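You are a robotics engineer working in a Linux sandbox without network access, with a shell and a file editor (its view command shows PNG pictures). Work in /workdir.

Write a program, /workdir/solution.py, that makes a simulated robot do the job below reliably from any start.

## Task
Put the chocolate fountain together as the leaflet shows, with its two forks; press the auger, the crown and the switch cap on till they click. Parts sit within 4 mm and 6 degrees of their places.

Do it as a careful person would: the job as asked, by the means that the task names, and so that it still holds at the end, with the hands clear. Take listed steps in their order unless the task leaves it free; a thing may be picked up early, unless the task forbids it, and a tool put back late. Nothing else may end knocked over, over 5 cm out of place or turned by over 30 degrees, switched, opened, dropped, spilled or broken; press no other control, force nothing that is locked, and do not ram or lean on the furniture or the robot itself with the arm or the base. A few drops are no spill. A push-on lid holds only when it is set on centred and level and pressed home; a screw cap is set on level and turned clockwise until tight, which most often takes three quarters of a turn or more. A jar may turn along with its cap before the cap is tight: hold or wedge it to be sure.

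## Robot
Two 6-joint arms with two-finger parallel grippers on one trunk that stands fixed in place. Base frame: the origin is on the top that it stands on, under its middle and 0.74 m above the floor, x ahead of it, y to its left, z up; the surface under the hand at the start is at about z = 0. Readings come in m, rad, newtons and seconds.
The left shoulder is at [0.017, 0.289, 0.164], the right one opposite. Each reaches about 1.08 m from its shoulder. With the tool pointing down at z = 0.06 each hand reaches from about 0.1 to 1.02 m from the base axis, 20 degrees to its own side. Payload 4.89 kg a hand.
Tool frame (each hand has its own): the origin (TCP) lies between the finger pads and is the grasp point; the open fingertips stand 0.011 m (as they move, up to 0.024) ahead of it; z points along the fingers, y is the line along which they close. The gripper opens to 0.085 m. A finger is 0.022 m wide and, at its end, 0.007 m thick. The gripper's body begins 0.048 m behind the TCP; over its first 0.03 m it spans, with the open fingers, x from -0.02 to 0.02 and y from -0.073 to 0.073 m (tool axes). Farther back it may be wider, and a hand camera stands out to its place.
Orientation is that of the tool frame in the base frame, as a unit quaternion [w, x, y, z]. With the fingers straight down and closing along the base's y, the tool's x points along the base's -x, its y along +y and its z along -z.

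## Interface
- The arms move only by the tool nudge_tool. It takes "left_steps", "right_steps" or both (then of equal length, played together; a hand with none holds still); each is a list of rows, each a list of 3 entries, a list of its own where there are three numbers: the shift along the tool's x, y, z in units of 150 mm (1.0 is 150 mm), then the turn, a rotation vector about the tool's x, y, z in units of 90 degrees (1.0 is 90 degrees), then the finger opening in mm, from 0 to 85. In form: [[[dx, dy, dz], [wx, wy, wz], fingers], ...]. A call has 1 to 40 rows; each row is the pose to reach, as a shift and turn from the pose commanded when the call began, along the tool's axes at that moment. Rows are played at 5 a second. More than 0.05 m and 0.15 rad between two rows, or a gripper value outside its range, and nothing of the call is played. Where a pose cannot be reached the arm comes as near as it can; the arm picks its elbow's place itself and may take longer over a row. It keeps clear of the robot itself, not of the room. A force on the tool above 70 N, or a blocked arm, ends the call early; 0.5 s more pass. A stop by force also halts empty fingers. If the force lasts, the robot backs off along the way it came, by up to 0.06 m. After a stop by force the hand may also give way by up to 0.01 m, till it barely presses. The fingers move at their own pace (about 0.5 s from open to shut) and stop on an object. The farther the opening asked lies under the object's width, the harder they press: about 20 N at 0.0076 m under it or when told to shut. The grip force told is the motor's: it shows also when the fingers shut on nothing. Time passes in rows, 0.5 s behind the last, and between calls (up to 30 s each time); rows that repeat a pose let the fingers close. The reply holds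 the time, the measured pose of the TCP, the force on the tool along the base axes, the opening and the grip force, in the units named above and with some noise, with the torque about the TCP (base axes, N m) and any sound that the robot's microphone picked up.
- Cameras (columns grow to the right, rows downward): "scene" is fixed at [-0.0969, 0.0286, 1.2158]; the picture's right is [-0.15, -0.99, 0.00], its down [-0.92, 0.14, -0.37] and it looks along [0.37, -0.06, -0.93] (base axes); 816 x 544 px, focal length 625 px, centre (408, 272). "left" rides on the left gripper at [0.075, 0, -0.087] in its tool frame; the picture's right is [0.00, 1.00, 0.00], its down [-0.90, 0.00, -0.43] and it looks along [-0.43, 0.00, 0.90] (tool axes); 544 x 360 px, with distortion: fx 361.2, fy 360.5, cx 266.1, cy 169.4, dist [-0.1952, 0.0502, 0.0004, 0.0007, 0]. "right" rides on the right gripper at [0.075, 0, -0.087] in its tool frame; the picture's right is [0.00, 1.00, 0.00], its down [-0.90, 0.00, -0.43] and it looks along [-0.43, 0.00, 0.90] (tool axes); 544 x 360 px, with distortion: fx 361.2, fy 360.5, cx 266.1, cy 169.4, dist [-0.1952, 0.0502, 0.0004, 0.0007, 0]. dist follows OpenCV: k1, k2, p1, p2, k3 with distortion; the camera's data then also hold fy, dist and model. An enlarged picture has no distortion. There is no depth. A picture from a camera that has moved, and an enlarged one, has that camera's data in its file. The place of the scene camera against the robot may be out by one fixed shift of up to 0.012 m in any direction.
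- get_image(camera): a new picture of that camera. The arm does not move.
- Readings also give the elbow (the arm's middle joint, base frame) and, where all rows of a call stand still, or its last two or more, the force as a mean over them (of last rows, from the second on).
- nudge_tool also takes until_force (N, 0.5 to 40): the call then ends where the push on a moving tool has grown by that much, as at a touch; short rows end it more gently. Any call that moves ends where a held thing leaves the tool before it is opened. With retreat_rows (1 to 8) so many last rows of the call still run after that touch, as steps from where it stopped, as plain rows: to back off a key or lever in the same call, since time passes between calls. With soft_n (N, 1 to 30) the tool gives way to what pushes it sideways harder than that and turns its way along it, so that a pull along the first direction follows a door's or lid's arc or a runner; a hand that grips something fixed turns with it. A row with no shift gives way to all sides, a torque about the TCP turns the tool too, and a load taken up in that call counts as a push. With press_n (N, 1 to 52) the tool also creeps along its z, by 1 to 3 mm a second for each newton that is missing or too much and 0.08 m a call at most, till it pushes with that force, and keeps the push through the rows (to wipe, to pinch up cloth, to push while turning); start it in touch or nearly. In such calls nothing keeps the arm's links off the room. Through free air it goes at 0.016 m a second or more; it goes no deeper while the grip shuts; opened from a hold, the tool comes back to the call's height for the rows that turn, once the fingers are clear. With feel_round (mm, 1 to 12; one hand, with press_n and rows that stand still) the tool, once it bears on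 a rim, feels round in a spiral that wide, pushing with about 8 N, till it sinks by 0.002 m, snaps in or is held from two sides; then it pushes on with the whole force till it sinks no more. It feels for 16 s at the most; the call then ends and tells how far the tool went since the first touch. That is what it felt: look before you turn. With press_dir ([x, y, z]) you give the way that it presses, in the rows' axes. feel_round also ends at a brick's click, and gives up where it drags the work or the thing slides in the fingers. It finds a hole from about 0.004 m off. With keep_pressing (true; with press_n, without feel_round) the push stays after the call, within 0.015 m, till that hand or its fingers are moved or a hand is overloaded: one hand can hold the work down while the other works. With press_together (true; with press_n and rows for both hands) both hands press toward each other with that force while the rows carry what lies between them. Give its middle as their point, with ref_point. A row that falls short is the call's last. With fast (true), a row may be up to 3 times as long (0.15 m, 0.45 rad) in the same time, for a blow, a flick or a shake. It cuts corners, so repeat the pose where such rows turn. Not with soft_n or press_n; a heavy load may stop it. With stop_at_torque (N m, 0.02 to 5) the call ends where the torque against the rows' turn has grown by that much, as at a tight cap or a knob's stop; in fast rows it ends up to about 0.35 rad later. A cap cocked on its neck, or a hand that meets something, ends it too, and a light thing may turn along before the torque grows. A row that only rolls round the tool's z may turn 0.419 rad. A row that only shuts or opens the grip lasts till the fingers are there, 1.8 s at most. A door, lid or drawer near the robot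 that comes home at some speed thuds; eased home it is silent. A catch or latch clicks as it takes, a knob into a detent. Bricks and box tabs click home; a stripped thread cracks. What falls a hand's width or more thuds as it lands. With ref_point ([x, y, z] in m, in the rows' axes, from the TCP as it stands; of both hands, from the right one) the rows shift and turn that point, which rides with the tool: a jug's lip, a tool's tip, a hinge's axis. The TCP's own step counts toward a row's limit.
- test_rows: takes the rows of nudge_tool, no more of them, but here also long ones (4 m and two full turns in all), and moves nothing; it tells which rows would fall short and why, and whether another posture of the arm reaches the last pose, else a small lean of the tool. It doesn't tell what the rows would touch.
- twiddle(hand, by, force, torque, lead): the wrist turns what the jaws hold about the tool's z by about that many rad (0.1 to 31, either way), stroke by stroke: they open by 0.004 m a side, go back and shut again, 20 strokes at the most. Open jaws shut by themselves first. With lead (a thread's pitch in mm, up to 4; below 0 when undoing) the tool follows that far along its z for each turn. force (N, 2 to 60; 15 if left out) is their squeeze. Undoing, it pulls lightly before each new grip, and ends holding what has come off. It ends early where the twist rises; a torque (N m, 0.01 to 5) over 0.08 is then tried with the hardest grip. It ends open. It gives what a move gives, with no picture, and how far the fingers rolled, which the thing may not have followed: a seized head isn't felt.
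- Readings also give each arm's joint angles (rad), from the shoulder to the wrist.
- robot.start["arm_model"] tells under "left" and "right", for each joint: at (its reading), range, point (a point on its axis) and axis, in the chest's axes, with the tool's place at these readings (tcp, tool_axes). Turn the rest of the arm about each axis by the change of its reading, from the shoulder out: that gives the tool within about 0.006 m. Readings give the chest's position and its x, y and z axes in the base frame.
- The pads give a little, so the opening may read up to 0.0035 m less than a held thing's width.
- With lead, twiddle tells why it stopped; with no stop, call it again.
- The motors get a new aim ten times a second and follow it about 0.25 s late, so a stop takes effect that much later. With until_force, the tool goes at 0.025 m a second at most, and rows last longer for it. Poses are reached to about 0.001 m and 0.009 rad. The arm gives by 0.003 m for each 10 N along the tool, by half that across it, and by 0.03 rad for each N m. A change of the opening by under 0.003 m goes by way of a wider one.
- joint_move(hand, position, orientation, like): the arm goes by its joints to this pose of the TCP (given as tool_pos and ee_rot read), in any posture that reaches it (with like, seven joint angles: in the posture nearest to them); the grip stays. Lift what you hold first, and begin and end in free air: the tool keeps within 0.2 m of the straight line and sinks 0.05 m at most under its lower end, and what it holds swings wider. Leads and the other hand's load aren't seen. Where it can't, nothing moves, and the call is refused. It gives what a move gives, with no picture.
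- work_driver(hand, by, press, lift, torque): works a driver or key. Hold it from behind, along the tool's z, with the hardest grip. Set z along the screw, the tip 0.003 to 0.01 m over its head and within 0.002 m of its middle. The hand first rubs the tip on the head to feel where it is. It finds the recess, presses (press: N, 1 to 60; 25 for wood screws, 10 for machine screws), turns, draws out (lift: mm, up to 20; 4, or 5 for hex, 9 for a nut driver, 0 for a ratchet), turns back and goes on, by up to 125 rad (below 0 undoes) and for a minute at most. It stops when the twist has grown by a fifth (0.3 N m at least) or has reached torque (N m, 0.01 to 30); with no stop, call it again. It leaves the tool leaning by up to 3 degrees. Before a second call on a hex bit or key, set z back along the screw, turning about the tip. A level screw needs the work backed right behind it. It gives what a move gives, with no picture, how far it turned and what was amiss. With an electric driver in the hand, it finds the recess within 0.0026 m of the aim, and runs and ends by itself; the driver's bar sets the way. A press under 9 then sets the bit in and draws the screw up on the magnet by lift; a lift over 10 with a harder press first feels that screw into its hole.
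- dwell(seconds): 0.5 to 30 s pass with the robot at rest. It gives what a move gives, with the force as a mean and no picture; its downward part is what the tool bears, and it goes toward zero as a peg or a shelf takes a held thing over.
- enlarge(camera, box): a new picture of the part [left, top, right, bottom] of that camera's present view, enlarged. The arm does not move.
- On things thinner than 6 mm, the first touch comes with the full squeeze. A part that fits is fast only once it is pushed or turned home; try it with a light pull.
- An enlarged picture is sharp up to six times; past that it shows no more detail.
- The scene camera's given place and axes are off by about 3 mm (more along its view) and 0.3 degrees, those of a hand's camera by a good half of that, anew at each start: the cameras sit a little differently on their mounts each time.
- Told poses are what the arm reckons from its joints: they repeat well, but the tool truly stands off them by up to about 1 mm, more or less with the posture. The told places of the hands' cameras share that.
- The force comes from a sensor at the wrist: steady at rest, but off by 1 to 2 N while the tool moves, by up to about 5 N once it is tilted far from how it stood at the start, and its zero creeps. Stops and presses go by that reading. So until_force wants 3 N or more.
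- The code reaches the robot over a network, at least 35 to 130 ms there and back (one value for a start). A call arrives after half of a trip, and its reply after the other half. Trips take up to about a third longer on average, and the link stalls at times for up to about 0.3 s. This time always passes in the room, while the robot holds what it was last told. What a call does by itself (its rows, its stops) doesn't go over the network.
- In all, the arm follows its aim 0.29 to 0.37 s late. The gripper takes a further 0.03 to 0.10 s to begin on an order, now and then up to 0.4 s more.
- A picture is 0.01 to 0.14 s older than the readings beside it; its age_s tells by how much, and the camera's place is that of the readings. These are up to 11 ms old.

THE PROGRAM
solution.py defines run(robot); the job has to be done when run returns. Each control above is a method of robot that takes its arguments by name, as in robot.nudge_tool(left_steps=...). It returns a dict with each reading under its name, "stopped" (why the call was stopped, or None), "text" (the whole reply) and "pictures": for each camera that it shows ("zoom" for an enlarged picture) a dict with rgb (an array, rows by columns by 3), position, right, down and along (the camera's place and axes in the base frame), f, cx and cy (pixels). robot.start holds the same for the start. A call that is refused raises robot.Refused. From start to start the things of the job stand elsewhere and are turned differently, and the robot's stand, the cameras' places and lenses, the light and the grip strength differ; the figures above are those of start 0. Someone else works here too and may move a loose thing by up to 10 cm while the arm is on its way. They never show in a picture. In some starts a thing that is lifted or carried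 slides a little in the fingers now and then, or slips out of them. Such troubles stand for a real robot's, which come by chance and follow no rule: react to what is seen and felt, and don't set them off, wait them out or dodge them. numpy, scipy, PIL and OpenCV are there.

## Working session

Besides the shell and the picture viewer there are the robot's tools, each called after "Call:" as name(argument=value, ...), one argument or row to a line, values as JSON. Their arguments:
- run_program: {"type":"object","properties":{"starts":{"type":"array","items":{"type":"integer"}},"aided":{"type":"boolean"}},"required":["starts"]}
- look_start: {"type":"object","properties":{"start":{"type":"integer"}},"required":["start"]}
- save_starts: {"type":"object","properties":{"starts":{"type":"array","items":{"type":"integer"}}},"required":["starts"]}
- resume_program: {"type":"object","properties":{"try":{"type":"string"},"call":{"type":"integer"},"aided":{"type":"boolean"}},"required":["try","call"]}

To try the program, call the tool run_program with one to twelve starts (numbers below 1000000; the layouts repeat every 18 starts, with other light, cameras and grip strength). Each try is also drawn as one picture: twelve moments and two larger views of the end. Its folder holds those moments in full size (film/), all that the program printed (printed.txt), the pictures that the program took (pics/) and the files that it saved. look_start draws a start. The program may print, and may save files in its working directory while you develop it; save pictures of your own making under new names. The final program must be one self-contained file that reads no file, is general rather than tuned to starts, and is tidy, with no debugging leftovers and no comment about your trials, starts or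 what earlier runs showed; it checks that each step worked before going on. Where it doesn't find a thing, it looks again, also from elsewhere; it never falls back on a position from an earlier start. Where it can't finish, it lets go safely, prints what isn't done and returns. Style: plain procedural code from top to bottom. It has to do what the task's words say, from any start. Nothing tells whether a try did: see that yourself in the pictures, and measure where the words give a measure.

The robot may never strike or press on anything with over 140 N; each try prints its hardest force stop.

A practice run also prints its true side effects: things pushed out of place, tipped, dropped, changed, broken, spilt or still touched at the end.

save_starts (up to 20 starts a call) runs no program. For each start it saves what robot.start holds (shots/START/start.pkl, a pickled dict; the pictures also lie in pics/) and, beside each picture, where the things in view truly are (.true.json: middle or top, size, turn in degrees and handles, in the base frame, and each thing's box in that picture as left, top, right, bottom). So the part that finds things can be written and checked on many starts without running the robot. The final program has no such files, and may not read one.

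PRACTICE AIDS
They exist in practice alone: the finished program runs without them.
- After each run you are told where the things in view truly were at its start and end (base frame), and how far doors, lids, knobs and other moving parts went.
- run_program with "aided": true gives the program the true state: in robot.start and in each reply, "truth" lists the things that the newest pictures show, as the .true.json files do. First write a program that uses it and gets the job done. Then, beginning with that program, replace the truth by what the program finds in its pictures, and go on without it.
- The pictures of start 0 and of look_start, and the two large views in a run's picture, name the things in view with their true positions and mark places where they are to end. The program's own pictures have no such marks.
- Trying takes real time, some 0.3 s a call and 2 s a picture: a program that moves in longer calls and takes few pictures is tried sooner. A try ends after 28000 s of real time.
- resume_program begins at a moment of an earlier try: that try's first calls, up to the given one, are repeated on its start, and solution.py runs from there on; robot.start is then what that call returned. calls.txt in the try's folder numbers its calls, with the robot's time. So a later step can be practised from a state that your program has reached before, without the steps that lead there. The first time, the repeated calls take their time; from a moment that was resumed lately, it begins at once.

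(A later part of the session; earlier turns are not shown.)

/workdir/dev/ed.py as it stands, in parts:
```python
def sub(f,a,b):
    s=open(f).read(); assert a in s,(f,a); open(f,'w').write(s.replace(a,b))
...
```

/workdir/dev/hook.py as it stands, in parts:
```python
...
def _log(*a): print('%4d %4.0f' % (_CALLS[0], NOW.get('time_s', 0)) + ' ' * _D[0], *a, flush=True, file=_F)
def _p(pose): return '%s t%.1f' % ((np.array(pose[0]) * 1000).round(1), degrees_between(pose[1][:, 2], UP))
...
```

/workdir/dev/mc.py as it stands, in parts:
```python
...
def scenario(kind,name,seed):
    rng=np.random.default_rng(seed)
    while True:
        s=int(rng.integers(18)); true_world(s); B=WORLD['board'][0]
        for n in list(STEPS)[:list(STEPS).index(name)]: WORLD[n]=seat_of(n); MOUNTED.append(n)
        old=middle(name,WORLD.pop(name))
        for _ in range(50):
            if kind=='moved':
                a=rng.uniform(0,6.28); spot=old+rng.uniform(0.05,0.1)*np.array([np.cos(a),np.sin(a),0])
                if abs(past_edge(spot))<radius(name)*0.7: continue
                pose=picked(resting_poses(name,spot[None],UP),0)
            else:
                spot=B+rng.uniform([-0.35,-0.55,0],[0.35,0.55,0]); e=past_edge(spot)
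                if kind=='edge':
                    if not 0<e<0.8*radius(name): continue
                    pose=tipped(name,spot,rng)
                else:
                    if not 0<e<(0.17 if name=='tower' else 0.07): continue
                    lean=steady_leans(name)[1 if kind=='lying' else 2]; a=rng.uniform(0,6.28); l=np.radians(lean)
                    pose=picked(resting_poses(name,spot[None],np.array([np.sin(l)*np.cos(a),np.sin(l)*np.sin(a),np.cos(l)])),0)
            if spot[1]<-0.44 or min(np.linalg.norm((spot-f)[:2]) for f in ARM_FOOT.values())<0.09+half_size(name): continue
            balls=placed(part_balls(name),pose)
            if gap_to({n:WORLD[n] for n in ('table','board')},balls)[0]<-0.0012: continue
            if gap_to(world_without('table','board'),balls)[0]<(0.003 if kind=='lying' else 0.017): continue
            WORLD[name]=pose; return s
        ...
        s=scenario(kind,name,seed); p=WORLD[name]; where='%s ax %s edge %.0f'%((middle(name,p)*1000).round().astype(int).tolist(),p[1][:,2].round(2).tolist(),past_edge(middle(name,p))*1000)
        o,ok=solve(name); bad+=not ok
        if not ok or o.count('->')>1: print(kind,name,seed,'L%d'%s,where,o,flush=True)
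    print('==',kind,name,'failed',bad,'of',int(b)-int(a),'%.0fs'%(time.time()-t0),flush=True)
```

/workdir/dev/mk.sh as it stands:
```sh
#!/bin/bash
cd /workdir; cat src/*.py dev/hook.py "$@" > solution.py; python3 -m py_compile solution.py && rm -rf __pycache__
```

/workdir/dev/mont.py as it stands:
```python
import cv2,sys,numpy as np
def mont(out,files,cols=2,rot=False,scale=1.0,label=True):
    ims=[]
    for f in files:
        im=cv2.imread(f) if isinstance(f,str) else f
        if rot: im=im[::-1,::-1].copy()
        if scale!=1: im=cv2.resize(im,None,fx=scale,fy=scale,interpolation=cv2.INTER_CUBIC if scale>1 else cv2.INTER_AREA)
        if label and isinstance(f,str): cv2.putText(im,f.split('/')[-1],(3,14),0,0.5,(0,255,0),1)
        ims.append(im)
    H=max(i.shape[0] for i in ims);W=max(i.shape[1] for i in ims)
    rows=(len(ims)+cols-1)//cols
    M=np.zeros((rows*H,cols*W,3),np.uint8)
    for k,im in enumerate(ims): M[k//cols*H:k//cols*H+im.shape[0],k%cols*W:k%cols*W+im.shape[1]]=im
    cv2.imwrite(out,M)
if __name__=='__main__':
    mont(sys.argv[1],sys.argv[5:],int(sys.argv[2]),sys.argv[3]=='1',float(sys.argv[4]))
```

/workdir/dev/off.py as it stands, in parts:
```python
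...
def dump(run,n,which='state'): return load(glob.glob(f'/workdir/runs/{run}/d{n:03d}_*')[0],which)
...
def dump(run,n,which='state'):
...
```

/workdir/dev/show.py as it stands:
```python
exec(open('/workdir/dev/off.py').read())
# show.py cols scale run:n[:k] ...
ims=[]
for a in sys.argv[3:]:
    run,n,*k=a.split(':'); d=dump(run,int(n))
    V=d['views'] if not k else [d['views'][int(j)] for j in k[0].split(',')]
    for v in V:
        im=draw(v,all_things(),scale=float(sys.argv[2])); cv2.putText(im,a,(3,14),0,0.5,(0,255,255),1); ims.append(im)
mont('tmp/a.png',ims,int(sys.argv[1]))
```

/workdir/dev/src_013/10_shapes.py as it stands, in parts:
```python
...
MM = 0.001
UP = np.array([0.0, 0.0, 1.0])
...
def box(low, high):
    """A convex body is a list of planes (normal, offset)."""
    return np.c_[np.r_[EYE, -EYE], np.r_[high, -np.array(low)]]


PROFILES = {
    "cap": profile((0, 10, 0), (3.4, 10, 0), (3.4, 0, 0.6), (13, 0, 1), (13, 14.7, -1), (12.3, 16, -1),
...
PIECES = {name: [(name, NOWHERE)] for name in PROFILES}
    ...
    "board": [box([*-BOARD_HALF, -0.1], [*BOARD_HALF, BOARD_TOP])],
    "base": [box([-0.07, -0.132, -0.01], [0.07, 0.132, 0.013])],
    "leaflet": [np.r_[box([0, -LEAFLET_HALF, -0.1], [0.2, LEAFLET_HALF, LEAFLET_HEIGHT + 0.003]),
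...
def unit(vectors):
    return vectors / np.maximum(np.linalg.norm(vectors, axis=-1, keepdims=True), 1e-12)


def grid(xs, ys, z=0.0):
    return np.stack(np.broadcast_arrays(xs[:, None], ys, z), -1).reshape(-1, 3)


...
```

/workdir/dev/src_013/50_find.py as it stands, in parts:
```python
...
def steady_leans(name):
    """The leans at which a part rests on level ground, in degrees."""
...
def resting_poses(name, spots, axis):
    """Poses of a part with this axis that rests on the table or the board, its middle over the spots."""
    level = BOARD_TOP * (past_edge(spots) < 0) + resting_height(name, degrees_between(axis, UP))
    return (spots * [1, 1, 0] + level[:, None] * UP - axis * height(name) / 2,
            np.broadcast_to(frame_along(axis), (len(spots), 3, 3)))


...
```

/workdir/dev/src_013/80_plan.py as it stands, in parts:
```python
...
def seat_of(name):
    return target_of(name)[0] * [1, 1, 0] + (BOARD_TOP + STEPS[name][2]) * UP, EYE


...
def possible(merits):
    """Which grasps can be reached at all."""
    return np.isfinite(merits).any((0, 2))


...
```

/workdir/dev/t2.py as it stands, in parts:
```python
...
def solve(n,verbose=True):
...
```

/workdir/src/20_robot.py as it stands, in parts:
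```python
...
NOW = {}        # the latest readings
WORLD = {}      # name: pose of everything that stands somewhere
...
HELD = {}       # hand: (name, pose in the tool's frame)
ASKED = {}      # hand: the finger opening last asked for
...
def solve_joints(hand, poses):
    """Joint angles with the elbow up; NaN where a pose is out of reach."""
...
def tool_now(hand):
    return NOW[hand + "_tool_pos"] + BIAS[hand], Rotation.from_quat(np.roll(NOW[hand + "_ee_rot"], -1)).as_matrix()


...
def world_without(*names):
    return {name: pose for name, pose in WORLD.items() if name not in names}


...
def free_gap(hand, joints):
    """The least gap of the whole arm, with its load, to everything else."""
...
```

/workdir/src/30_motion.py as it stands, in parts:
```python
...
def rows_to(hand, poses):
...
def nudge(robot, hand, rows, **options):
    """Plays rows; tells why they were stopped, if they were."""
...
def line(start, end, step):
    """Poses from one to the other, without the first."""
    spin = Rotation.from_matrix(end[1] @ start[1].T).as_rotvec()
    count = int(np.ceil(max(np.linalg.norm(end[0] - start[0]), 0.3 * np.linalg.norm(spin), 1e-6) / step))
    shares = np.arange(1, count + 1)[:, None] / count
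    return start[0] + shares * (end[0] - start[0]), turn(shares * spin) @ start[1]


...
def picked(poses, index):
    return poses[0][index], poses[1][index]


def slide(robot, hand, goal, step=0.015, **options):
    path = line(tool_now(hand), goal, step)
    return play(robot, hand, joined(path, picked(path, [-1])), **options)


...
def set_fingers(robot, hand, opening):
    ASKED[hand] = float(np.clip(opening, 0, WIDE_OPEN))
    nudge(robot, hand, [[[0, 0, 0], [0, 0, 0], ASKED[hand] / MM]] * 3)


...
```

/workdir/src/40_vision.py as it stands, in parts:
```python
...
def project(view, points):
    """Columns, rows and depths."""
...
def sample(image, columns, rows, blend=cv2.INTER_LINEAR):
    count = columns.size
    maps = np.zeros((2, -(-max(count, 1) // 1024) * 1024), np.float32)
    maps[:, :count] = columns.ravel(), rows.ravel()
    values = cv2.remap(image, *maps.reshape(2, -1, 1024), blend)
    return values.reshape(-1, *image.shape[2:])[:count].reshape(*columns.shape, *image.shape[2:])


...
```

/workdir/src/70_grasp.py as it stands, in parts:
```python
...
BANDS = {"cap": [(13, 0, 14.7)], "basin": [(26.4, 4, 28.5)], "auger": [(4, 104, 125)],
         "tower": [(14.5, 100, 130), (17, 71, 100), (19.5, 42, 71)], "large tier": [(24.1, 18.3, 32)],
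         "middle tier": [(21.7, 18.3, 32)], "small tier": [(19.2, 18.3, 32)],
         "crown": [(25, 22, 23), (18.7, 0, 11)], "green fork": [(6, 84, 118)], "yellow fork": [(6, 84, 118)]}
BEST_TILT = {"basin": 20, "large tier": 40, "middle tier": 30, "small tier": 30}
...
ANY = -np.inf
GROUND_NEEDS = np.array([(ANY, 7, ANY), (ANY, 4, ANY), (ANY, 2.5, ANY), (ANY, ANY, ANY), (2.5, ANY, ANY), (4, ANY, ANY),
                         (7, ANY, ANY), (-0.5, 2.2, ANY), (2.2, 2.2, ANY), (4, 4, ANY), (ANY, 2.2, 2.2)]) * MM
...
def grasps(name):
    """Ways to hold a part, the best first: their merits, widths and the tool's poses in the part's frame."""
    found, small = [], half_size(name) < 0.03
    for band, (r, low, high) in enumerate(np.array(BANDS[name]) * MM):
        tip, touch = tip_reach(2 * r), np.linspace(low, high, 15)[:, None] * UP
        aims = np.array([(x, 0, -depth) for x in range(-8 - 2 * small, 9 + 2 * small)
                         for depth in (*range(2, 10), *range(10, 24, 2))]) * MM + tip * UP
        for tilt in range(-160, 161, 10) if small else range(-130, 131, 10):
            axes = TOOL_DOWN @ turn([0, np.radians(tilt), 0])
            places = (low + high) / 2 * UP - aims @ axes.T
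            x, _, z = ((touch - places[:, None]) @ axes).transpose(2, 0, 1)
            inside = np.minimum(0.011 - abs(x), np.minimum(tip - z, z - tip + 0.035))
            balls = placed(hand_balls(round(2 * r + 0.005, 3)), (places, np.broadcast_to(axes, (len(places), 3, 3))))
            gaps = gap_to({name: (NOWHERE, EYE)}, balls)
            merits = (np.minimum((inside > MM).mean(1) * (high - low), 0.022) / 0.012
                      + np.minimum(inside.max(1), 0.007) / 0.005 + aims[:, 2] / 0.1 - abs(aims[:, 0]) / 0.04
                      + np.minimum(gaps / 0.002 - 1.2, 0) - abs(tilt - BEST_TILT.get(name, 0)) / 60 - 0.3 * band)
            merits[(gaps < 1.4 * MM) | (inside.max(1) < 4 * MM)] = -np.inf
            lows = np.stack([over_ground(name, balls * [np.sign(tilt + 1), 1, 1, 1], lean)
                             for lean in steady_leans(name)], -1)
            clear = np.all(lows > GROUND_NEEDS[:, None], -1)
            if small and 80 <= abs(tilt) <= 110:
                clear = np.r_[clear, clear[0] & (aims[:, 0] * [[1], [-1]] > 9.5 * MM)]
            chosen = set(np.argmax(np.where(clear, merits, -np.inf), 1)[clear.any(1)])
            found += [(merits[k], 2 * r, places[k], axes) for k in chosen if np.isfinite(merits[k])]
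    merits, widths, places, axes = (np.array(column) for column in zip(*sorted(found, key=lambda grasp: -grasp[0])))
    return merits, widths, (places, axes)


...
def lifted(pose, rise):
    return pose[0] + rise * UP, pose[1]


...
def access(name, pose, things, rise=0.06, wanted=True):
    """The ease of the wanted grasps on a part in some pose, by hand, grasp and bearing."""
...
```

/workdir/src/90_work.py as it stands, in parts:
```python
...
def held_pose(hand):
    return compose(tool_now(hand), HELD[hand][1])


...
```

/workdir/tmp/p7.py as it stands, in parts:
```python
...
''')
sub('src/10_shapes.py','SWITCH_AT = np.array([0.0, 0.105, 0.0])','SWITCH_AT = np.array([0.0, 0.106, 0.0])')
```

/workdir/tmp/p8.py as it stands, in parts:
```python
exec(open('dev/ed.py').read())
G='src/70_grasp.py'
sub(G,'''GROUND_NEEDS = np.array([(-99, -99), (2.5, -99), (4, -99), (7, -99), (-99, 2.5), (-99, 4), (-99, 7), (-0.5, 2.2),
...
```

Call:
run_program(
  starts=[59,66,69,67,63,77],
)

```text
start 59: the program ran to its end; ended at 875 s after 468 calls; force stops 0; side effects: none; picture: runs/014_start59/film.png
truly, at the start (base frame, m): fountain basin middle [0.25, 0.357, 0.032], turned -120.0 degrees; fountain tower middle [-0.002, 0.176, 0.02], turned -91.0 degrees; large tier middle [0.123, 0.051, 0.027], turned -102.0 degrees; middle tier middle [0.502, 0.327, 0.024], turned -87.0 degrees; small tier middle [0.268, -0.298, 0.031], turned -90.0 degrees; dipping fork middle [0.329, -0.23, 0.075], turned -90.0 degrees; dipping fork middle [0.379, -0.29, 0.075], turned -90.0 degrees; auger middle [0.418, -0.205, 0.078], turned -90.0 degrees; fountain crown middle [0.443, -0.009, 0.027], turned 142.0 degrees; switch cap middle [0.414, 0.144, 0.024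], turned 113.0 degrees; fountain leaflet middle [0.597, 0.023, 0.133], turned -91.0 degrees; fountain base middle [0.283, 0.04, 0.056], turned -90.0 degrees; walnut board middle [0.303, 0.04, 0.033], turned -90.0 degrees
truly, at the end (base frame, m): fountain basin middle [0.283, 0.04, 0.09], turned -120.0 degrees; fountain tower middle [0.283, 0.041, 0.142], turned -135.0 degrees; large tier middle [0.283, 0.041, 0.123], turned -102.0 degrees; middle tier middle [0.284, 0.04, 0.153], turned -137.0 degrees; small tier middle [0.283, 0.041, 0.181], turned -90.0 degrees; dipping fork middle [0.259, -0.067, 0.089], turned -90.0 degrees; dipping fork middle [0.308, -0.067, 0.089], turned -91.0 degrees; auger middle [0.283, 0.04, 0.148], turned -90.0 degrees; fountain crown middle [0.283, 0.041, 0.211], turned 141.0 degrees; switch cap middle [0.283, 0.146, 0.04], turned 113.0 degrees
The fountain is put together.

start 66: the program ran to its end; ended at 755 s after 424 calls; force stops 0; side effects: none; picture: runs/014_start66/film.png
truly, at the start (base frame, m): fountain basin middle [0.205, 0.225, 0.032], turned 95.0 degrees; fountain tower middle [0.374, 0.27, 0.08], turned -68.0 degrees; large tier middle [0.217, -0.311, 0.031], turned 150.0 degrees; middle tier middle [0.474, 0.081, 0.031], turned 10.0 degrees; small tier middle [0.514, -0.431, 0.025], turned -131.0 degrees; dipping fork middle [0.379, -0.33, 0.075], turned -90.0 degrees; dipping fork middle [0.429, -0.39, 0.075], turned -90.0 degrees; auger middle [0.468, -0.305, 0.078], turned -90.0 degrees; fountain crown middle [0.485, -0.085, 0.027], turned 5.0 degrees; switch cap middle [0.533, 0.194, 0.013], turned 90.0 degrees; fountain leaflet middle [0.64, -0.06, 0.133], turned -90.0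 degrees; fountain base middle [0.333, -0.06, 0.056], turned -90.0 degrees; walnut board middle [0.353, -0.06, 0.033], turned -90.0 degrees
truly, at the end (base frame, m): fountain basin middle [0.333, -0.06, 0.09], turned 145.0 degrees; fountain tower middle [0.332, -0.06, 0.142], turned -68.0 degrees; large tier middle [0.332, -0.059, 0.123], turned 149.0 degrees; middle tier middle [0.332, -0.06, 0.153], turned 6.0 degrees; small tier middle [0.332, -0.06, 0.181], turned -81.0 degrees; dipping fork middle [0.308, -0.167, 0.089], turned -90.0 degrees; dipping fork middle [0.359, -0.168, 0.089], turned -92.0 degrees; auger middle [0.333, -0.06, 0.148], turned -50.0 degrees; fountain crown middle [0.332, -0.06, 0.211], turned 5.0 degrees; switch cap middle [0.333, 0.046, 0.04], turned -101.0 degrees
The fountain is put together.

start 69: the program ran to its end; ended at 1220 s after 739 calls; force stops 0; side effects: none; picture: runs/014_start69/film.png
truly, at the start (base frame, m): fountain basin middle [0.243, 0.323, 0.032], turned -157.0 degrees; fountain tower middle [0.494, 0.336, 0.08], turned -52.0 degrees; large tier middle [0.271, -0.251, 0.031], turned 26.0 degrees; middle tier middle [0.451, 0.21, 0.031], turned -90.0 degrees; small tier middle [0.483, -0.125, 0.031], turned 171.0 degrees; dipping fork middle [0.379, -0.23, 0.075], turned -90.0 degrees; dipping fork middle [0.429, -0.29, 0.075], turned -90.0 degrees; auger middle [0.468, -0.205, 0.078], turned -90.0 degrees; fountain crown middle [0.474, 0.103, 0.027], turned 96.0 degrees; fountain leaflet middle [0.645, 0.027, 0.133], turned -89.0 degrees; fountain base middle [0.333, 0.04, 0.056], turned -90.0 degrees; walnut board middle [0.353, 0.04, 0.033], turned -90.0 degrees
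truly, at the end (base frame, m): fountain basin middle [0.332, 0.04, 0.09], turned -159.0 degrees; fountain tower middle [0.333, 0.039, 0.142], turned -101.0 degrees; large tier middle [0.333, 0.039, 0.123], turned -52.0 degrees; middle tier middle [0.333, 0.039, 0.153], turned -89.0 degrees; small tier middle [0.332, 0.039, 0.181], turned 171.0 degrees; dipping fork middle [0.319, -0.147, 0.021], turned 53.0 degrees; dipping fork middle [0.429, -0.29, 0.075], turned -90.0 degrees; auger middle [0.333, 0.04, 0.148], turned -61.0 degrees; fountain crown middle [0.333, 0.039, 0.211], turned 95.0 degrees; switch cap middle [0.333, 0.146, 0.04], turned -66.0 degrees
Not put on: green fork, yellow fork

start 67: the program ran to its end; ended at 683 s after 416 calls; force stops 0; side effects: none; picture: runs/014_start67/film.png
truly, at the start (base frame, m): fountain basin middle [0.222, 0.206, 0.032], turned -130.0 degrees; fountain tower middle [0.501, 0.224, 0.08], turned -113.0 degrees; large tier middle [0.267, -0.356, 0.031], turned -42.0 degrees; middle tier middle [0.476, 0.036, 0.031], turned -100.0 degrees; small tier middle [0.443, -0.22, 0.031], turned -90.0 degrees; dipping fork middle [0.379, -0.33, 0.075], turned -90.0 degrees; dipping fork middle [0.43, -0.39, 0.075], turned -90.0 degrees; auger middle [0.468, -0.305, 0.078], turned -90.0 degrees; fountain crown middle [0.465, -0.098, 0.027], turned 12.0 degrees; switch cap middle [0.42, -0.339, 0.024], turned 75.0 degrees; fountain leaflet middle [0.642, -0.044, 0.133], turned -89.0 degrees; fountain base middle [0.333, -0.06, 0.056], turned -90.0 degrees; walnut board middle [0.353, -0.06, 0.033], turned -90.0 degrees
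truly, at the end (base frame, m): fountain basin middle [0.334, -0.059, 0.09], turned -80.0 degrees; fountain tower middle [0.334, -0.059, 0.142], turned -153.0 degrees; large tier middle [0.333, -0.059, 0.123], turned -42.0 degrees; middle tier middle [0.334, -0.059, 0.153], turned -100.0 degrees; small tier middle [0.334, -0.06, 0.181], turned -91.0 degrees; dipping fork middle [0.311, -0.168, 0.089], turned -90.0 degrees; dipping fork middle [0.357, -0.168, 0.089], turned -92.0 degrees; auger middle [0.333, -0.06, 0.148], turned -43.0 degrees; fountain crown middle [0.334, -0.059, 0.211], turned 11.0 degrees; switch cap middle [0.333, 0.046, 0.04], turned 77.0 degrees
The fountain is put together.

start 63: the program ran to its end; ended at 678 s after 369 calls; force stops 0; side effects: none; picture: runs/014_start63/film.png
truly, at the start (base frame, m): fountain basin middle [0.212, 0.272, 0.032], turned 179.0 degrees; fountain tower middle [0.419, 0.366, 0.08], turned -18.0 degrees; large tier middle [0.331, -0.35, 0.027], turned 81.0 degrees; middle tier middle [0.482, 0.237, 0.031], turned -91.0 degrees; small tier middle [0.471, -0.056, 0.031], turned -30.0 degrees; dipping fork middle [0.379, -0.23, 0.075], turned -90.0 degrees; dipping fork middle [0.429, -0.29, 0.075], turned -90.0 degrees; auger middle [0.468, -0.205, 0.078], turned -90.0 degrees; switch cap middle [0.354, -0.133, 0.024], turned 97.0 degrees; fountain leaflet middle [0.649, 0.059, 0.133], turned -90.0 degrees; fountain base middle [0.333, 0.04, 0.056], turned -90.0 degrees; walnut board middle [0.353, 0.04, 0.033], turned -90.0 degrees
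truly, at the end (base frame, m): fountain basin middle [0.333, 0.04, 0.09], turned 179.0 degrees; fountain tower middle [0.334, 0.04, 0.142], turned -69.0 degrees; large tier middle [0.333, 0.04, 0.123], turned 81.0 degrees; middle tier middle [0.334, 0.039, 0.153], turned -90.0 degrees; small tier middle [0.334, 0.039, 0.181], turned -30.0 degrees; dipping fork middle [0.309, -0.067, 0.089], turned -91.0 degrees; dipping fork middle [0.359, -0.068, 0.089], turned -91.0 degrees; fountain crown middle [0.334, 0.04, 0.211], turned -173.0 degrees; switch cap middle [0.333, 0.146, 0.04], turned 96.0 degrees
The fountain is put together.

start 77: the program ran to its end; ended at 866 s after 454 calls; force stops 0; side effects: none; picture: runs/014_start77/film.png
truly, at the start (base frame, m): fountain basin middle [0.25, 0.357, 0.032], turned -120.0 degrees; fountain tower middle [-0.002, 0.176, 0.02], turned -91.0 degrees; large tier middle [0.123, 0.051, 0.027], turned -102.0 degrees; middle tier middle [0.502, 0.327, 0.024], turned -87.0 degrees; small tier middle [0.268, -0.298, 0.031], turned -90.0 degrees; dipping fork middle [0.329, -0.23, 0.075], turned -90.0 degrees; dipping fork middle [0.379, -0.29, 0.075], turned -90.0 degrees; auger middle [0.418, -0.205, 0.078], turned -90.0 degrees; fountain crown middle [0.443, -0.009, 0.027], turned 142.0 degrees; switch cap middle [0.414, 0.144, 0.024], turned 113.0 degrees; fountain leaflet middle [0.597, 0.023, 0.133], turned -91.0 degrees; fountain base middle [0.283, 0.04, 0.056], turned -90.0 degrees; walnut board middle [0.303, 0.04, 0.033], turned -90.0 degrees
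truly, at the end (base frame, m): fountain basin middle [0.284, 0.04, 0.09], turned -120.0 degrees; fountain tower middle [0.284, 0.041, 0.142], turned -86.0 degrees; large tier middle [0.284, 0.041, 0.123], turned -102.0 degrees; middle tier middle [0.284, 0.04, 0.153], turned -137.0 degrees; small tier middle [0.284, 0.041, 0.181], turned -90.0 degrees; dipping fork middle [0.258, -0.068, 0.089], turned -90.0 degrees; dipping fork middle [0.306, -0.067, 0.089], turned -70.0 degrees; auger middle [0.283, 0.04, 0.148], turned -90.0 degrees; fountain crown middle [0.284, 0.041, 0.211], turned 140.0 degrees; switch cap middle [0.283, 0.146, 0.04], turned 113.0 degrees
The fountain is put together.
```

```bash
cd /workdir; awk '/===== crown/{p=1} p' runs/014_start69/log.txt | grep -v 'test_rows' | cut -c1-260 | head -60
```

```text
 439  788 put_on  ===== crown True (3s)
 445  797  examine #82 left green fork True mid [ 378.9 -229.3   74.7] t1.5: r0.54 q0.75 t2, r0.54 q0.75 t2, r0.54 q0.76 t2, r0.31 q0.58 t6 
 445  797  next_plan #83 green fork: green fork left 3.4 tilt -0 goal None 
 454  814   check_grip #84 True grip [  1.    0.2 119.9] ty0.2 tx-0.1 green fork q0.69 d[-0.1  0.4 -0. ] | green fork q0.75 d[-0.1  0.3 -0.1] 
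 455  817  take #85 green fork True open 12.1/12.0 F44 green fork q0.69 d[ 0.7 -1.3  0. ] | green fork q0.69 d[-0.1  0.4 -0. ] | green fork q0.75 d[-0.1  0.3 -0.1] 
 457  817    > {} [316.6 -84.8 216.1] F [-0.4 -0.6 -0.6] o0.0 heard: thud / stopped in row 9 (left hand): the held thing left the tool; the commanded pose is now the measured one
 457  820   travel  FAILED left stopped in row 9 (left hand): the held thing left the tool; the commanded pose is now the measured one 
 457  820  carry #86 FAILED 
 459  823  empty_hand  EMPTY left 
 468  834  find_base_again #87 [332.5  40.1  15. ] t0.0 base q0.53 d[-0.1  0.1  0. ] (4s)
 474  844  examine #88 left green fork False mid [308.5 -67.6  87.7] t0.0: r0.05 q0.23 t2 
 483  858  look_round #89 green fork ['0.60 [ 317.9 -146.3   20.6] t88.7', '0.46 [ 307.1 -133.7   20.7] t85.7', '0.35 [ 291.5 -116.4   20.2] t91.9', '0.32 [ 321.3 -148.    18.2] t87.1'] 
 497  881  examine #90 right green fork True mid [ 319.  -147.3   20.7] t88.3: r0.71 q0.70 t88, r0.71 q0.70 t88, r0.71 q0.70 t88, r0.33 q0.31 t87, r0.22 q0.26 t88, r0.27 q0.00 t88, r0.67 q0.72 t88, r0.67 q0.72 t88, r0.25 q0.24 t88, r0.18 q0.24 t85, r0.23 q0.28
 497  881  next_plan #91 green fork: None 
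 527  914  survey #92  
 527  914  find_parts  yellow fork [429, -290, 75] t0 0.49 
 539  932  examine #93 right green fork True mid [ 319.  -147.3   20.7] t88.4: r0.70 q0.70 t88, r0.70 q0.71 t88, r0.34 q0.33 t87, r0.27 q0.30 t87, r0.20 q0.23 t87, r0.30 q0.30 t93, r0.69 q0.73 t88, r0.69 q0.73 t88, r0.25 q0.25 t89, r0.18 q0.23 t84, r0.23 q0.27
 539  932  next_plan #94 green fork: None 
 551  954  examine #95 right green fork True mid [ 319.2 -147.4   20.7] t87.7: r0.69 q0.73 t88, r0.69 q0.73 t88, r0.24 q0.22 t89, r0.19 q0.23 t85, r0.14 q0.24 t3, r0.22 q0.24 t87, r0.68 q0.71 t88, r0.68 q0.71 t88, r0.23 q0.24 t90, r0.17 q0.24 t81, r0.23 q0.29 
 551  954  next_plan #96 green fork: None 
 563  974  examine #97 right green fork True mid [ 318.9 -147.5   20.7] t88.6: r0.67 q0.69 t88, r0.67 q0.69 t88, r0.67 q0.69 t88, r0.20 q0.25 t85, r0.23 q0.23 t89, r0.69 q0.70 t89, r0.69 q0.70 t89, r0.69 q0.70 t89, r0.22 q0.22 t84, r0.02 q0.16 t1, r0.23 q0.24 
 563  974  next_plan #98 green fork: None 
 593 1009  survey #99  
 593 1009  find_parts  yellow fork [429, -291, 75] t0 0.51 
 605 1026  examine #100 right green fork True mid [ 319.1 -147.4   20.7] t88.3: r0.70 q0.69 t88, r0.70 q0.69 t88, r0.24 q0.22 t87, r0.21 q0.24 t86, r0.31 q0.31 t92, r0.68 q0.72 t88, r0.68 q0.72 t88, r0.25 q0.26 t88, r0.18 q0.24 t85, r0.24 q0.26 t90 
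 605 1026  next_plan #101 green fork: None 
 617 1048  examine #102 right green fork True mid [ 318.9 -147.3   20.7] t87.8: r0.69 q0.74 t88, r0.69 q0.74 t88, r0.24 q0.22 t86, r0.19 q0.24 t85, r0.14 q0.26 t3, r0.24 q0.25 t90, r0.69 q0.71 t88, r0.69 q0.71 t88, r0.22 q0.23 t89, r0.16 q0.23 t84, r0.22 q0.25
 617 1048  next_plan #103 green fork: None 
 629 1068  examine #104 right green fork True mid [ 319.  -147.4   20.7] t88.5: r0.66 q0.69 t88, r0.66 q0.69 t88, r0.65 q0.69 t88, r0.20 q0.27 t85, r0.24 q0.25 t89, r0.68 q0.69 t89, r0.68 q0.69 t88, r0.68 q0.69 t88, r0.23 q0.24 t88, r0.03 q0.17 t1, r0.21 q0.27
 629 1068  next_plan #105 green fork: None 
 659 1103  survey #106  
 659 1103  find_parts  yellow fork [429, -291, 75] t0 0.53 
 671 1120  examine #107 right green fork True mid [ 319.  -147.3   20.7] t88.6: r0.71 q0.69 t88, r0.70 q0.69 t88, r0.27 q0.23 t86, r0.22 q0.24 t87, r0.29 q0.29 t93, r0.67 q0.73 t89, r0.67 q0.72 t89, r0.24 q0.24 t88, r0.19 q0.23 t83, r0.23 q0.27 t91 
 671 1120  next_plan #108 green fork: None 
 683 1142  examine #109 right green fork True mid [ 319.1 -147.5   20.7] t87.8: r0.69 q0.74 t88, r0.69 q0.74 t88, r0.25 q0.23 t90, r0.19 q0.26 t81, r0.15 q0.29 t3, r0.23 q0.25 t88, r0.68 q0.70 t88, r0.68 q0.71 t88, r0.21 q0.28 t87, r0.19 q0.22 t81, r0.21 q0.29
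 683 1142  next_plan #110 green fork: None 
 695 1162  examine #111 right green fork True mid [ 319.  -147.3   20.7] t88.4: r0.65 q0.69 t88, r0.65 q0.69 t88, r0.65 q0.69 t88, r0.20 q0.25 t85, r0.21 q0.28 t87, r0.69 q0.71 t88, r0.69 q0.71 t88, r0.68 q0.71 t88, r0.23 q0.24 t86, r0.03 q0.19 t1, r0.22 q0.27
 695 1162  next_plan #112 green fork: None 
 725 1197  survey #113  
 725 1197  find_parts  yellow fork [429, -291, 75] t0 0.53 
 737 1215  examine #114 right green fork True mid [ 319.1 -147.4   20.7] t88.3: r0.70 q0.69 t88, r0.70 q0.68 t88, r0.70 q0.68 t88, r0.21 q0.24 t87, r0.25 q0.28 t89, r0.67 q0.73 t88, r0.67 q0.73 t88, r0.25 q0.25 t88, r0.17 q0.24 t87, r0.24 q0.26 t89 
 737 1215  next_plan #115 green fork: None 
 737 1215 put_on  ===== green fork False (45s)
 739 1220 cpu 147 s
```

```bash
cd /workdir && export OMP_NUM_THREADS=1 OPENBLAS_NUM_THREADS=1 && python3 dev/show.py 2 1 014_start69:89:0,1 014_start69:90:0,1 && cat > tmp/q.py <<'E'
exec(open('/workdir/dev/off.py').read())
d=dump('014_start69',91,'before'); name='green fork'
print(WORLD[name][0],WORLD[name][1][:,2]); things=world_without(name)
t=access(name,WORLD[name],things); print(possible(t).sum())
t=access(name,WORLD[name],{k:v for k,v in things.items() if k in('table','board')}); print(possible(t).sum())
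m,w,(P,A)=grasps(name)
for k in np.flatnonzero(possible(t)): print(round(np.degrees(np.arctan2(A[k][2,0],-A[k][2,2]))),round(m[k],1),round(t[:,k].max(),1),end='; ')
E
python3 tmp/q.py
```

```text
[ 0.3568 -0.1934  0.0189] [-0.6341  0.7727  0.029 ]
0
6
-90 1.4 -2.0; 90 1.4 -2.0; -80 1.4 -1.7; 80 1.4 -1.7; -90 1.1 -1.4; 90 1.1 -1.4; 
```

View /workdir/tmp/a.png

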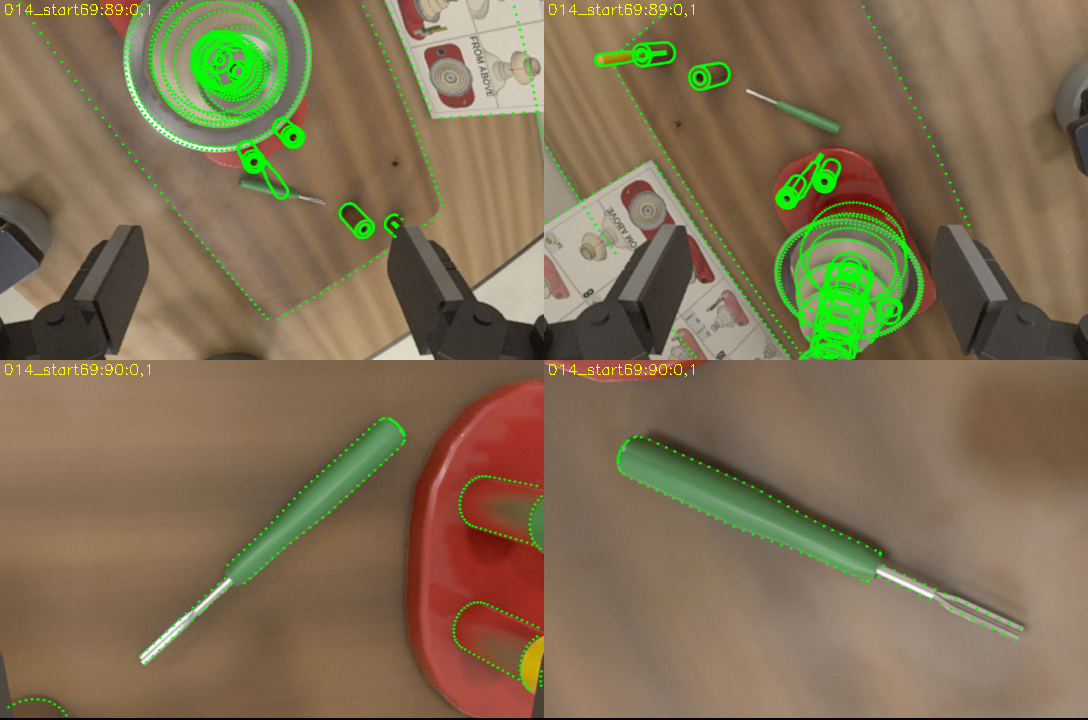

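```bash
cd /workdir && export OMP_NUM_THREADS=1 OPENBLAS_NUM_THREADS=1 && cat > tmp/q.py <<'E'
exec(open('/workdir/dev/off.py').read())
d=dump('014_start69',2); 
ims=[]
for v in d['views'][:4]:
    xs=np.arange(-0.1,0.1,0.0005); ys=np.arange(-0.16,0.16,0.0005)
    P=grid(xs,ys,0.008)@WORLD['base'][1].T+WORLD['base'][0]
    u,w,_=project(v,P); im=sample(v['rgb'],u,w).reshape(len(xs),len(ys),3)[...,::-1].copy()
    for a in range(0,400,40): cv2.line(im,(0,a),(640,a),(255,255,255),1)
    for a in range(0,640,40): cv2.line(im,(a,0),(a,400),(255,255,255),1)
    ims.append(im)
mont('tmp/a.png',ims,2)
E
python3 tmp/q.py
```

```text
(no output)
```

View /workdir/tmp/a.png

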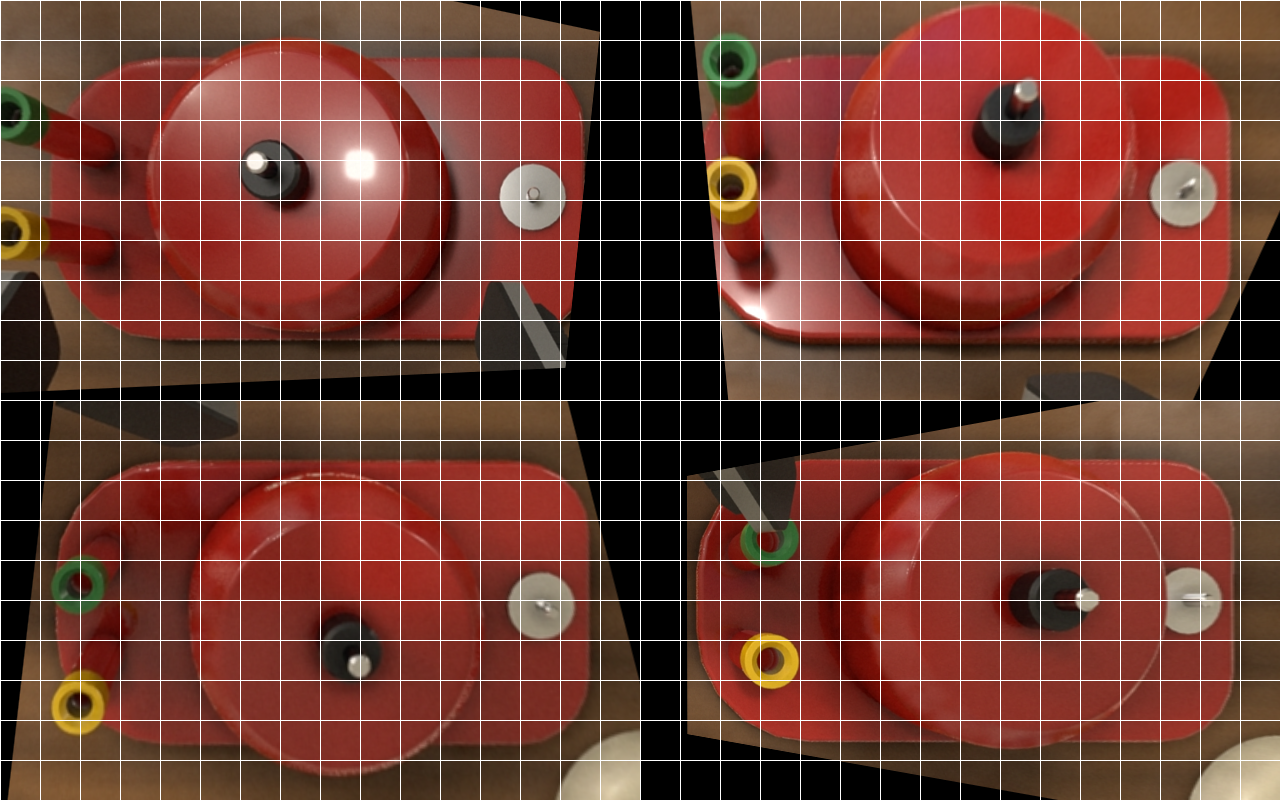

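```bash
cd /workdir && export OMP_NUM_THREADS=1 OPENBLAS_NUM_THREADS=1 && cat > tmp/e.py <<'E'
exec(open('/workdir/dev/ed.py').read())
f='src/10_shapes.py'
sub(f,'''PROFILES = {''','''def slab(circles, top):
    """A flat body round some circles (x, y, radius) in mm, and round their mirror images."""
    x, y, r = np.array(circles).T * MM
    return np.array([(np.cos(a), np.sin(a), 0, (abs(np.cos(a)) * x + np.sin(a) * y + r).max())
                     for a in np.arange(16) * np.pi / 8] + [(0, 0, 1, top), (0, 0, -1, 0.01)])


PROFILES = {''')
sub(f,'''[box([-0.07, -0.132, -0.01], [0.07, 0.132, 0.013])]''','''[slab([(12, -75, 58), (35, 98, 35)], 0.013)]''')
f='src/70_grasp.py'
sub(f,'''"crown": [(25, 22, 23), (18.7, 0, 11)], "green fork": [(6, 84, 118)], "yellow fork": [(6, 84, 118)]}''','''"crown": [(25, 22, 23), (18.7, 0, 11)], "fork": [(6, 84, 118), (5.7, 66, 88), (4.5, 44, 64)]}''')
sub(f,'np.array(BANDS[name])','np.array(BANDS[PIECES[name][0][0]])')
sub(f,'(ANY, 2.5, ANY), (ANY, ANY, ANY)','(ANY, 2.5, ANY), (ANY, 1.7, ANY), (ANY, ANY, ANY)')
sub(f,'(inside.max(1) < 4 * MM)]','(inside.max(1) < min(4 * MM, r / 2 + 0.1 * MM))]')
f='dev/mc.py'
sub(f,'''            if kind=='moved':''','''            if kind in('dropped','fell'):
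                way=unit((seat_of(name)[0]-old)*[1,1,0]); spot=old+way*rng.uniform(0,0.1)+rng.normal(0,0.035,3)*[1,1,0]
                l=np.radians(steady_leans(name)[1] if kind=='fell' else 0); a=rng.uniform(0,6.28)
                pose=picked(resting_poses(name,spot[None],np.array([np.sin(l)*np.cos(a),np.sin(l)*np.sin(a),np.cos(l)])),0)
            elif kind=='moved':''')
sub(f,"(0.003 if kind=='lying' else 0.017)","(0.002 if kind in('lying','dropped','fell') else 0.017)")
sub(f,"o,ok=solve(name); bad+=not ok","o,ok=solve(name); bad+=not ok\n        if os.environ.get('V'): print(seed,where,o,flush=True)")
E
python3 tmp/e.py; (V=1 timeout 575 python3 dev/mc.py fell:green_fork:0:24 > tmp/mc1.txt 2>&1 & V=1 timeout 575 python3 dev/mc.py fell:auger:0:20 > tmp/mc2.txt 2>&1; wait); cat tmp/mc1.txt tmp/mc2.txt | grep -v '^fell'
```

```text
0 [391, -202, 21] ax [0.85, -0.52, 0.07] edge -122 grek r -0.1 t80
1 [353, -238, 21] ax [-0.88, 0.46, 0.07] edge -142 grek r 0.3 t80
2 [353, -288, 21] ax [-0.14, -0.99, 0.07] edge -42 grek r 0.6 t70
3 [309, -220, 21] ax [1.0, 0.01, 0.07] edge -154 grek l -0.0 t70
4 [417, -260, 21] ax [-0.71, 0.7, 0.07] edge -96 grek r 0.4 t80
5 [338, -241, 21] ax [-0.74, 0.67, 0.07] edge -145 grek r -1.1 t80
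6 [276, -253, 21] ax [-0.48, 0.87, 0.07] edge -83 grek r 0.2 t80
7 [426, -347, 21] ax [-0.33, 0.94, 0.07] edge -83 grek r -3.1 t-80(31s) ->[413, 200] l86; grek r -0.1 t-70
8 [292, -252, 21] ax [-0.77, 0.63, 0.07] edge -99 grek r 0.2 t80
9 [310, -181, 21] ax [0.86, -0.51, 0.07] edge -117 grek r -0.0 t80
10 [343, -302, 21] ax [0.66, 0.75, 0.07] edge -128 grek r 0.3 t80
11 [402, -202, 21] ax [0.9, -0.44, 0.07] edge -111 grek r 0.0 t-30
12 [306, -272, 21] ax [1.0, 0.02, 0.07] edge -113 grek r -0.3 t-70
13 [379, -149, 21] ax [0.94, -0.33, 0.07] edge -134 grek r 0.2 t80
14 [310, -299, 21] ax [-0.95, -0.3, 0.07] edge -31 grek l -0.3 t80
15 [297, -188, 21] ax [0.61, 0.79, 0.07] edge -104 grek r 0.1 t80
16 [398, -154, 21] ax [0.99, 0.14, 0.07] edge -115 grek l 0.2 t80
17 [354, -359, 21] ax [-0.75, 0.66, 0.07] edge -71 grek r -0.2 t80
18 [374, -203, 21] ax [-0.92, -0.39, 0.07] edge -127 grek r 0.3 t80
19 [357, -167, 21] ax [-0.2, -0.98, 0.07] edge -156 grek r -1.5 t80(36s)
20 [410, -177, 21] ax [0.9, 0.43, 0.07] edge -103 grek l 0.1 t80
21 [243, -115, 21] ax [0.99, -0.12, 0.07] edge -100 grek r -0.5 t-40
22 [389, -264, 21] ax [-0.78, -0.62, 0.07] edge -124 grek r -1.4 t90(40s)
23 [302, -252, 21] ax [0.6, -0.8, 0.07] edge -78 grek r -0.8 t90
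== fell green fork failed 0 of 24 168s
0 [477, -178, 26] ax [0.85, -0.52, 0.0] edge -36 augr r 0.9 t-60
1 [434, -217, 26] ax [-0.89, 0.46, 0.0] edge -79 augr l 0.7 t70
2 [486, -179, 26] ax [-0.93, -0.38, -0.0] edge -27 augr l 0.1 t80
3 [421, -254, 26] ax [-0.91, 0.41, -0.0] edge -42 augr l 0.4 t90
4 [435, -291, 26] ax [0.82, -0.58, -0.0] edge -78 augr r 0.5 t-80
5 [421, -243, 26] ax [-0.58, -0.82, -0.0] edge -92 augr r 0.7 t90
6 [490, -181, 26] ax [0.39, 0.92, -0.0] edge -23 augr l 0.8 t90
7 [415, -258, 26] ax [0.7, -0.72, -0.0] edge -98 augr r 0.7 t90
8 [478, -233, 26] ax [0.06, 1.0, 0.0] edge -35 augr r 0.8 t90
9 [396, -157, 26] ax [0.86, -0.51, 0.0] edge -117 augr r 0.8 t-30
10 [440, -277, 26] ax [0.91, -0.41, 0.0] edge -73 augr r 0.5 t-80
11 [472, -211, 26] ax [-0.84, -0.54, 0.0] edge -41 augr l -0.2 t100
12 [448, -197, 26] ax [0.12, 0.99, 0.0] edge -65 augr r 0.6 t90
13 [460, -128, 26] ax [0.94, -0.33, -0.0] edge -53 augr r 0.6 t-80
14 [469, -259, 26] ax [-0.97, 0.23, 0.0] edge -44 augr l -0.5 t90
15 [379, -166, 26] ax [0.61, 0.79, 0.0] edge -134 augr l 0.9 t90
16 [484, -131, 26] ax [0.99, 0.14, 0.0] edge -29 augr l 0.4 t100
17 [441, -335, 26] ax [-0.75, 0.66, 0.0] edge -72 augr r -1.0 t80
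18 [457, -181, 26] ax [-0.92, -0.39, 0.0] edge -56 augr l 0.5 t90
19 [438, -146, 26] ax [-0.2, -0.98, -0.0] edge -75 augr l 0.2 t90
== fell auger failed 0 of 20 19s
```

```bash
cd /workdir && cat > dev/drop.py <<'E'

# ===== development: lets parts go on purpose, to practise the recovery =====
_DROPS = ['auger', 'green fork', 'yellow fork', 'tower', 'crown', 'cap', 'small tier']
_carry0 = carry
def carry(robot, hand, goal, rise):
    name = HELD[hand][0]
    if name in _DROPS:
        _DROPS.remove(name)
        rng = np.random.default_rng(int(NOW['time_s'] * 10))
        here = tool_now(hand); way = unit((goal[0] - held_pose(hand)[0]) * [1, 1, 0])
        end = here[0] + way * 0.06 + UP * rng.uniform(0.0, 0.03), here[1]
        q = solve_joints(hand, line(here, end, 0.02))
        if not (np.isfinite(q).all() and free_gap(hand, q).min() > 0.004): end = lifted(here, 0.02)
        rows = rows_to(hand, line(here, end, 0.02 if name not in ('auger', 'tower') else 0.03))
        for r in rows: r[2] = min(NOW[hand + '_opening'] * 1000 + 10, 85)
        _log('INJECTED DROP', name, _p(held_pose(hand)))
        nudge(robot, hand, rows + [rows[-1]] * 2); slide(robot, hand, lifted(tool_now(hand), 0.02)); set_fingers(robot, hand, ASKED[hand])
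    return _carry0(robot, hand, goal, rise)
E
dev/mk.sh dev/drop.py
```

```text
(no output)
```

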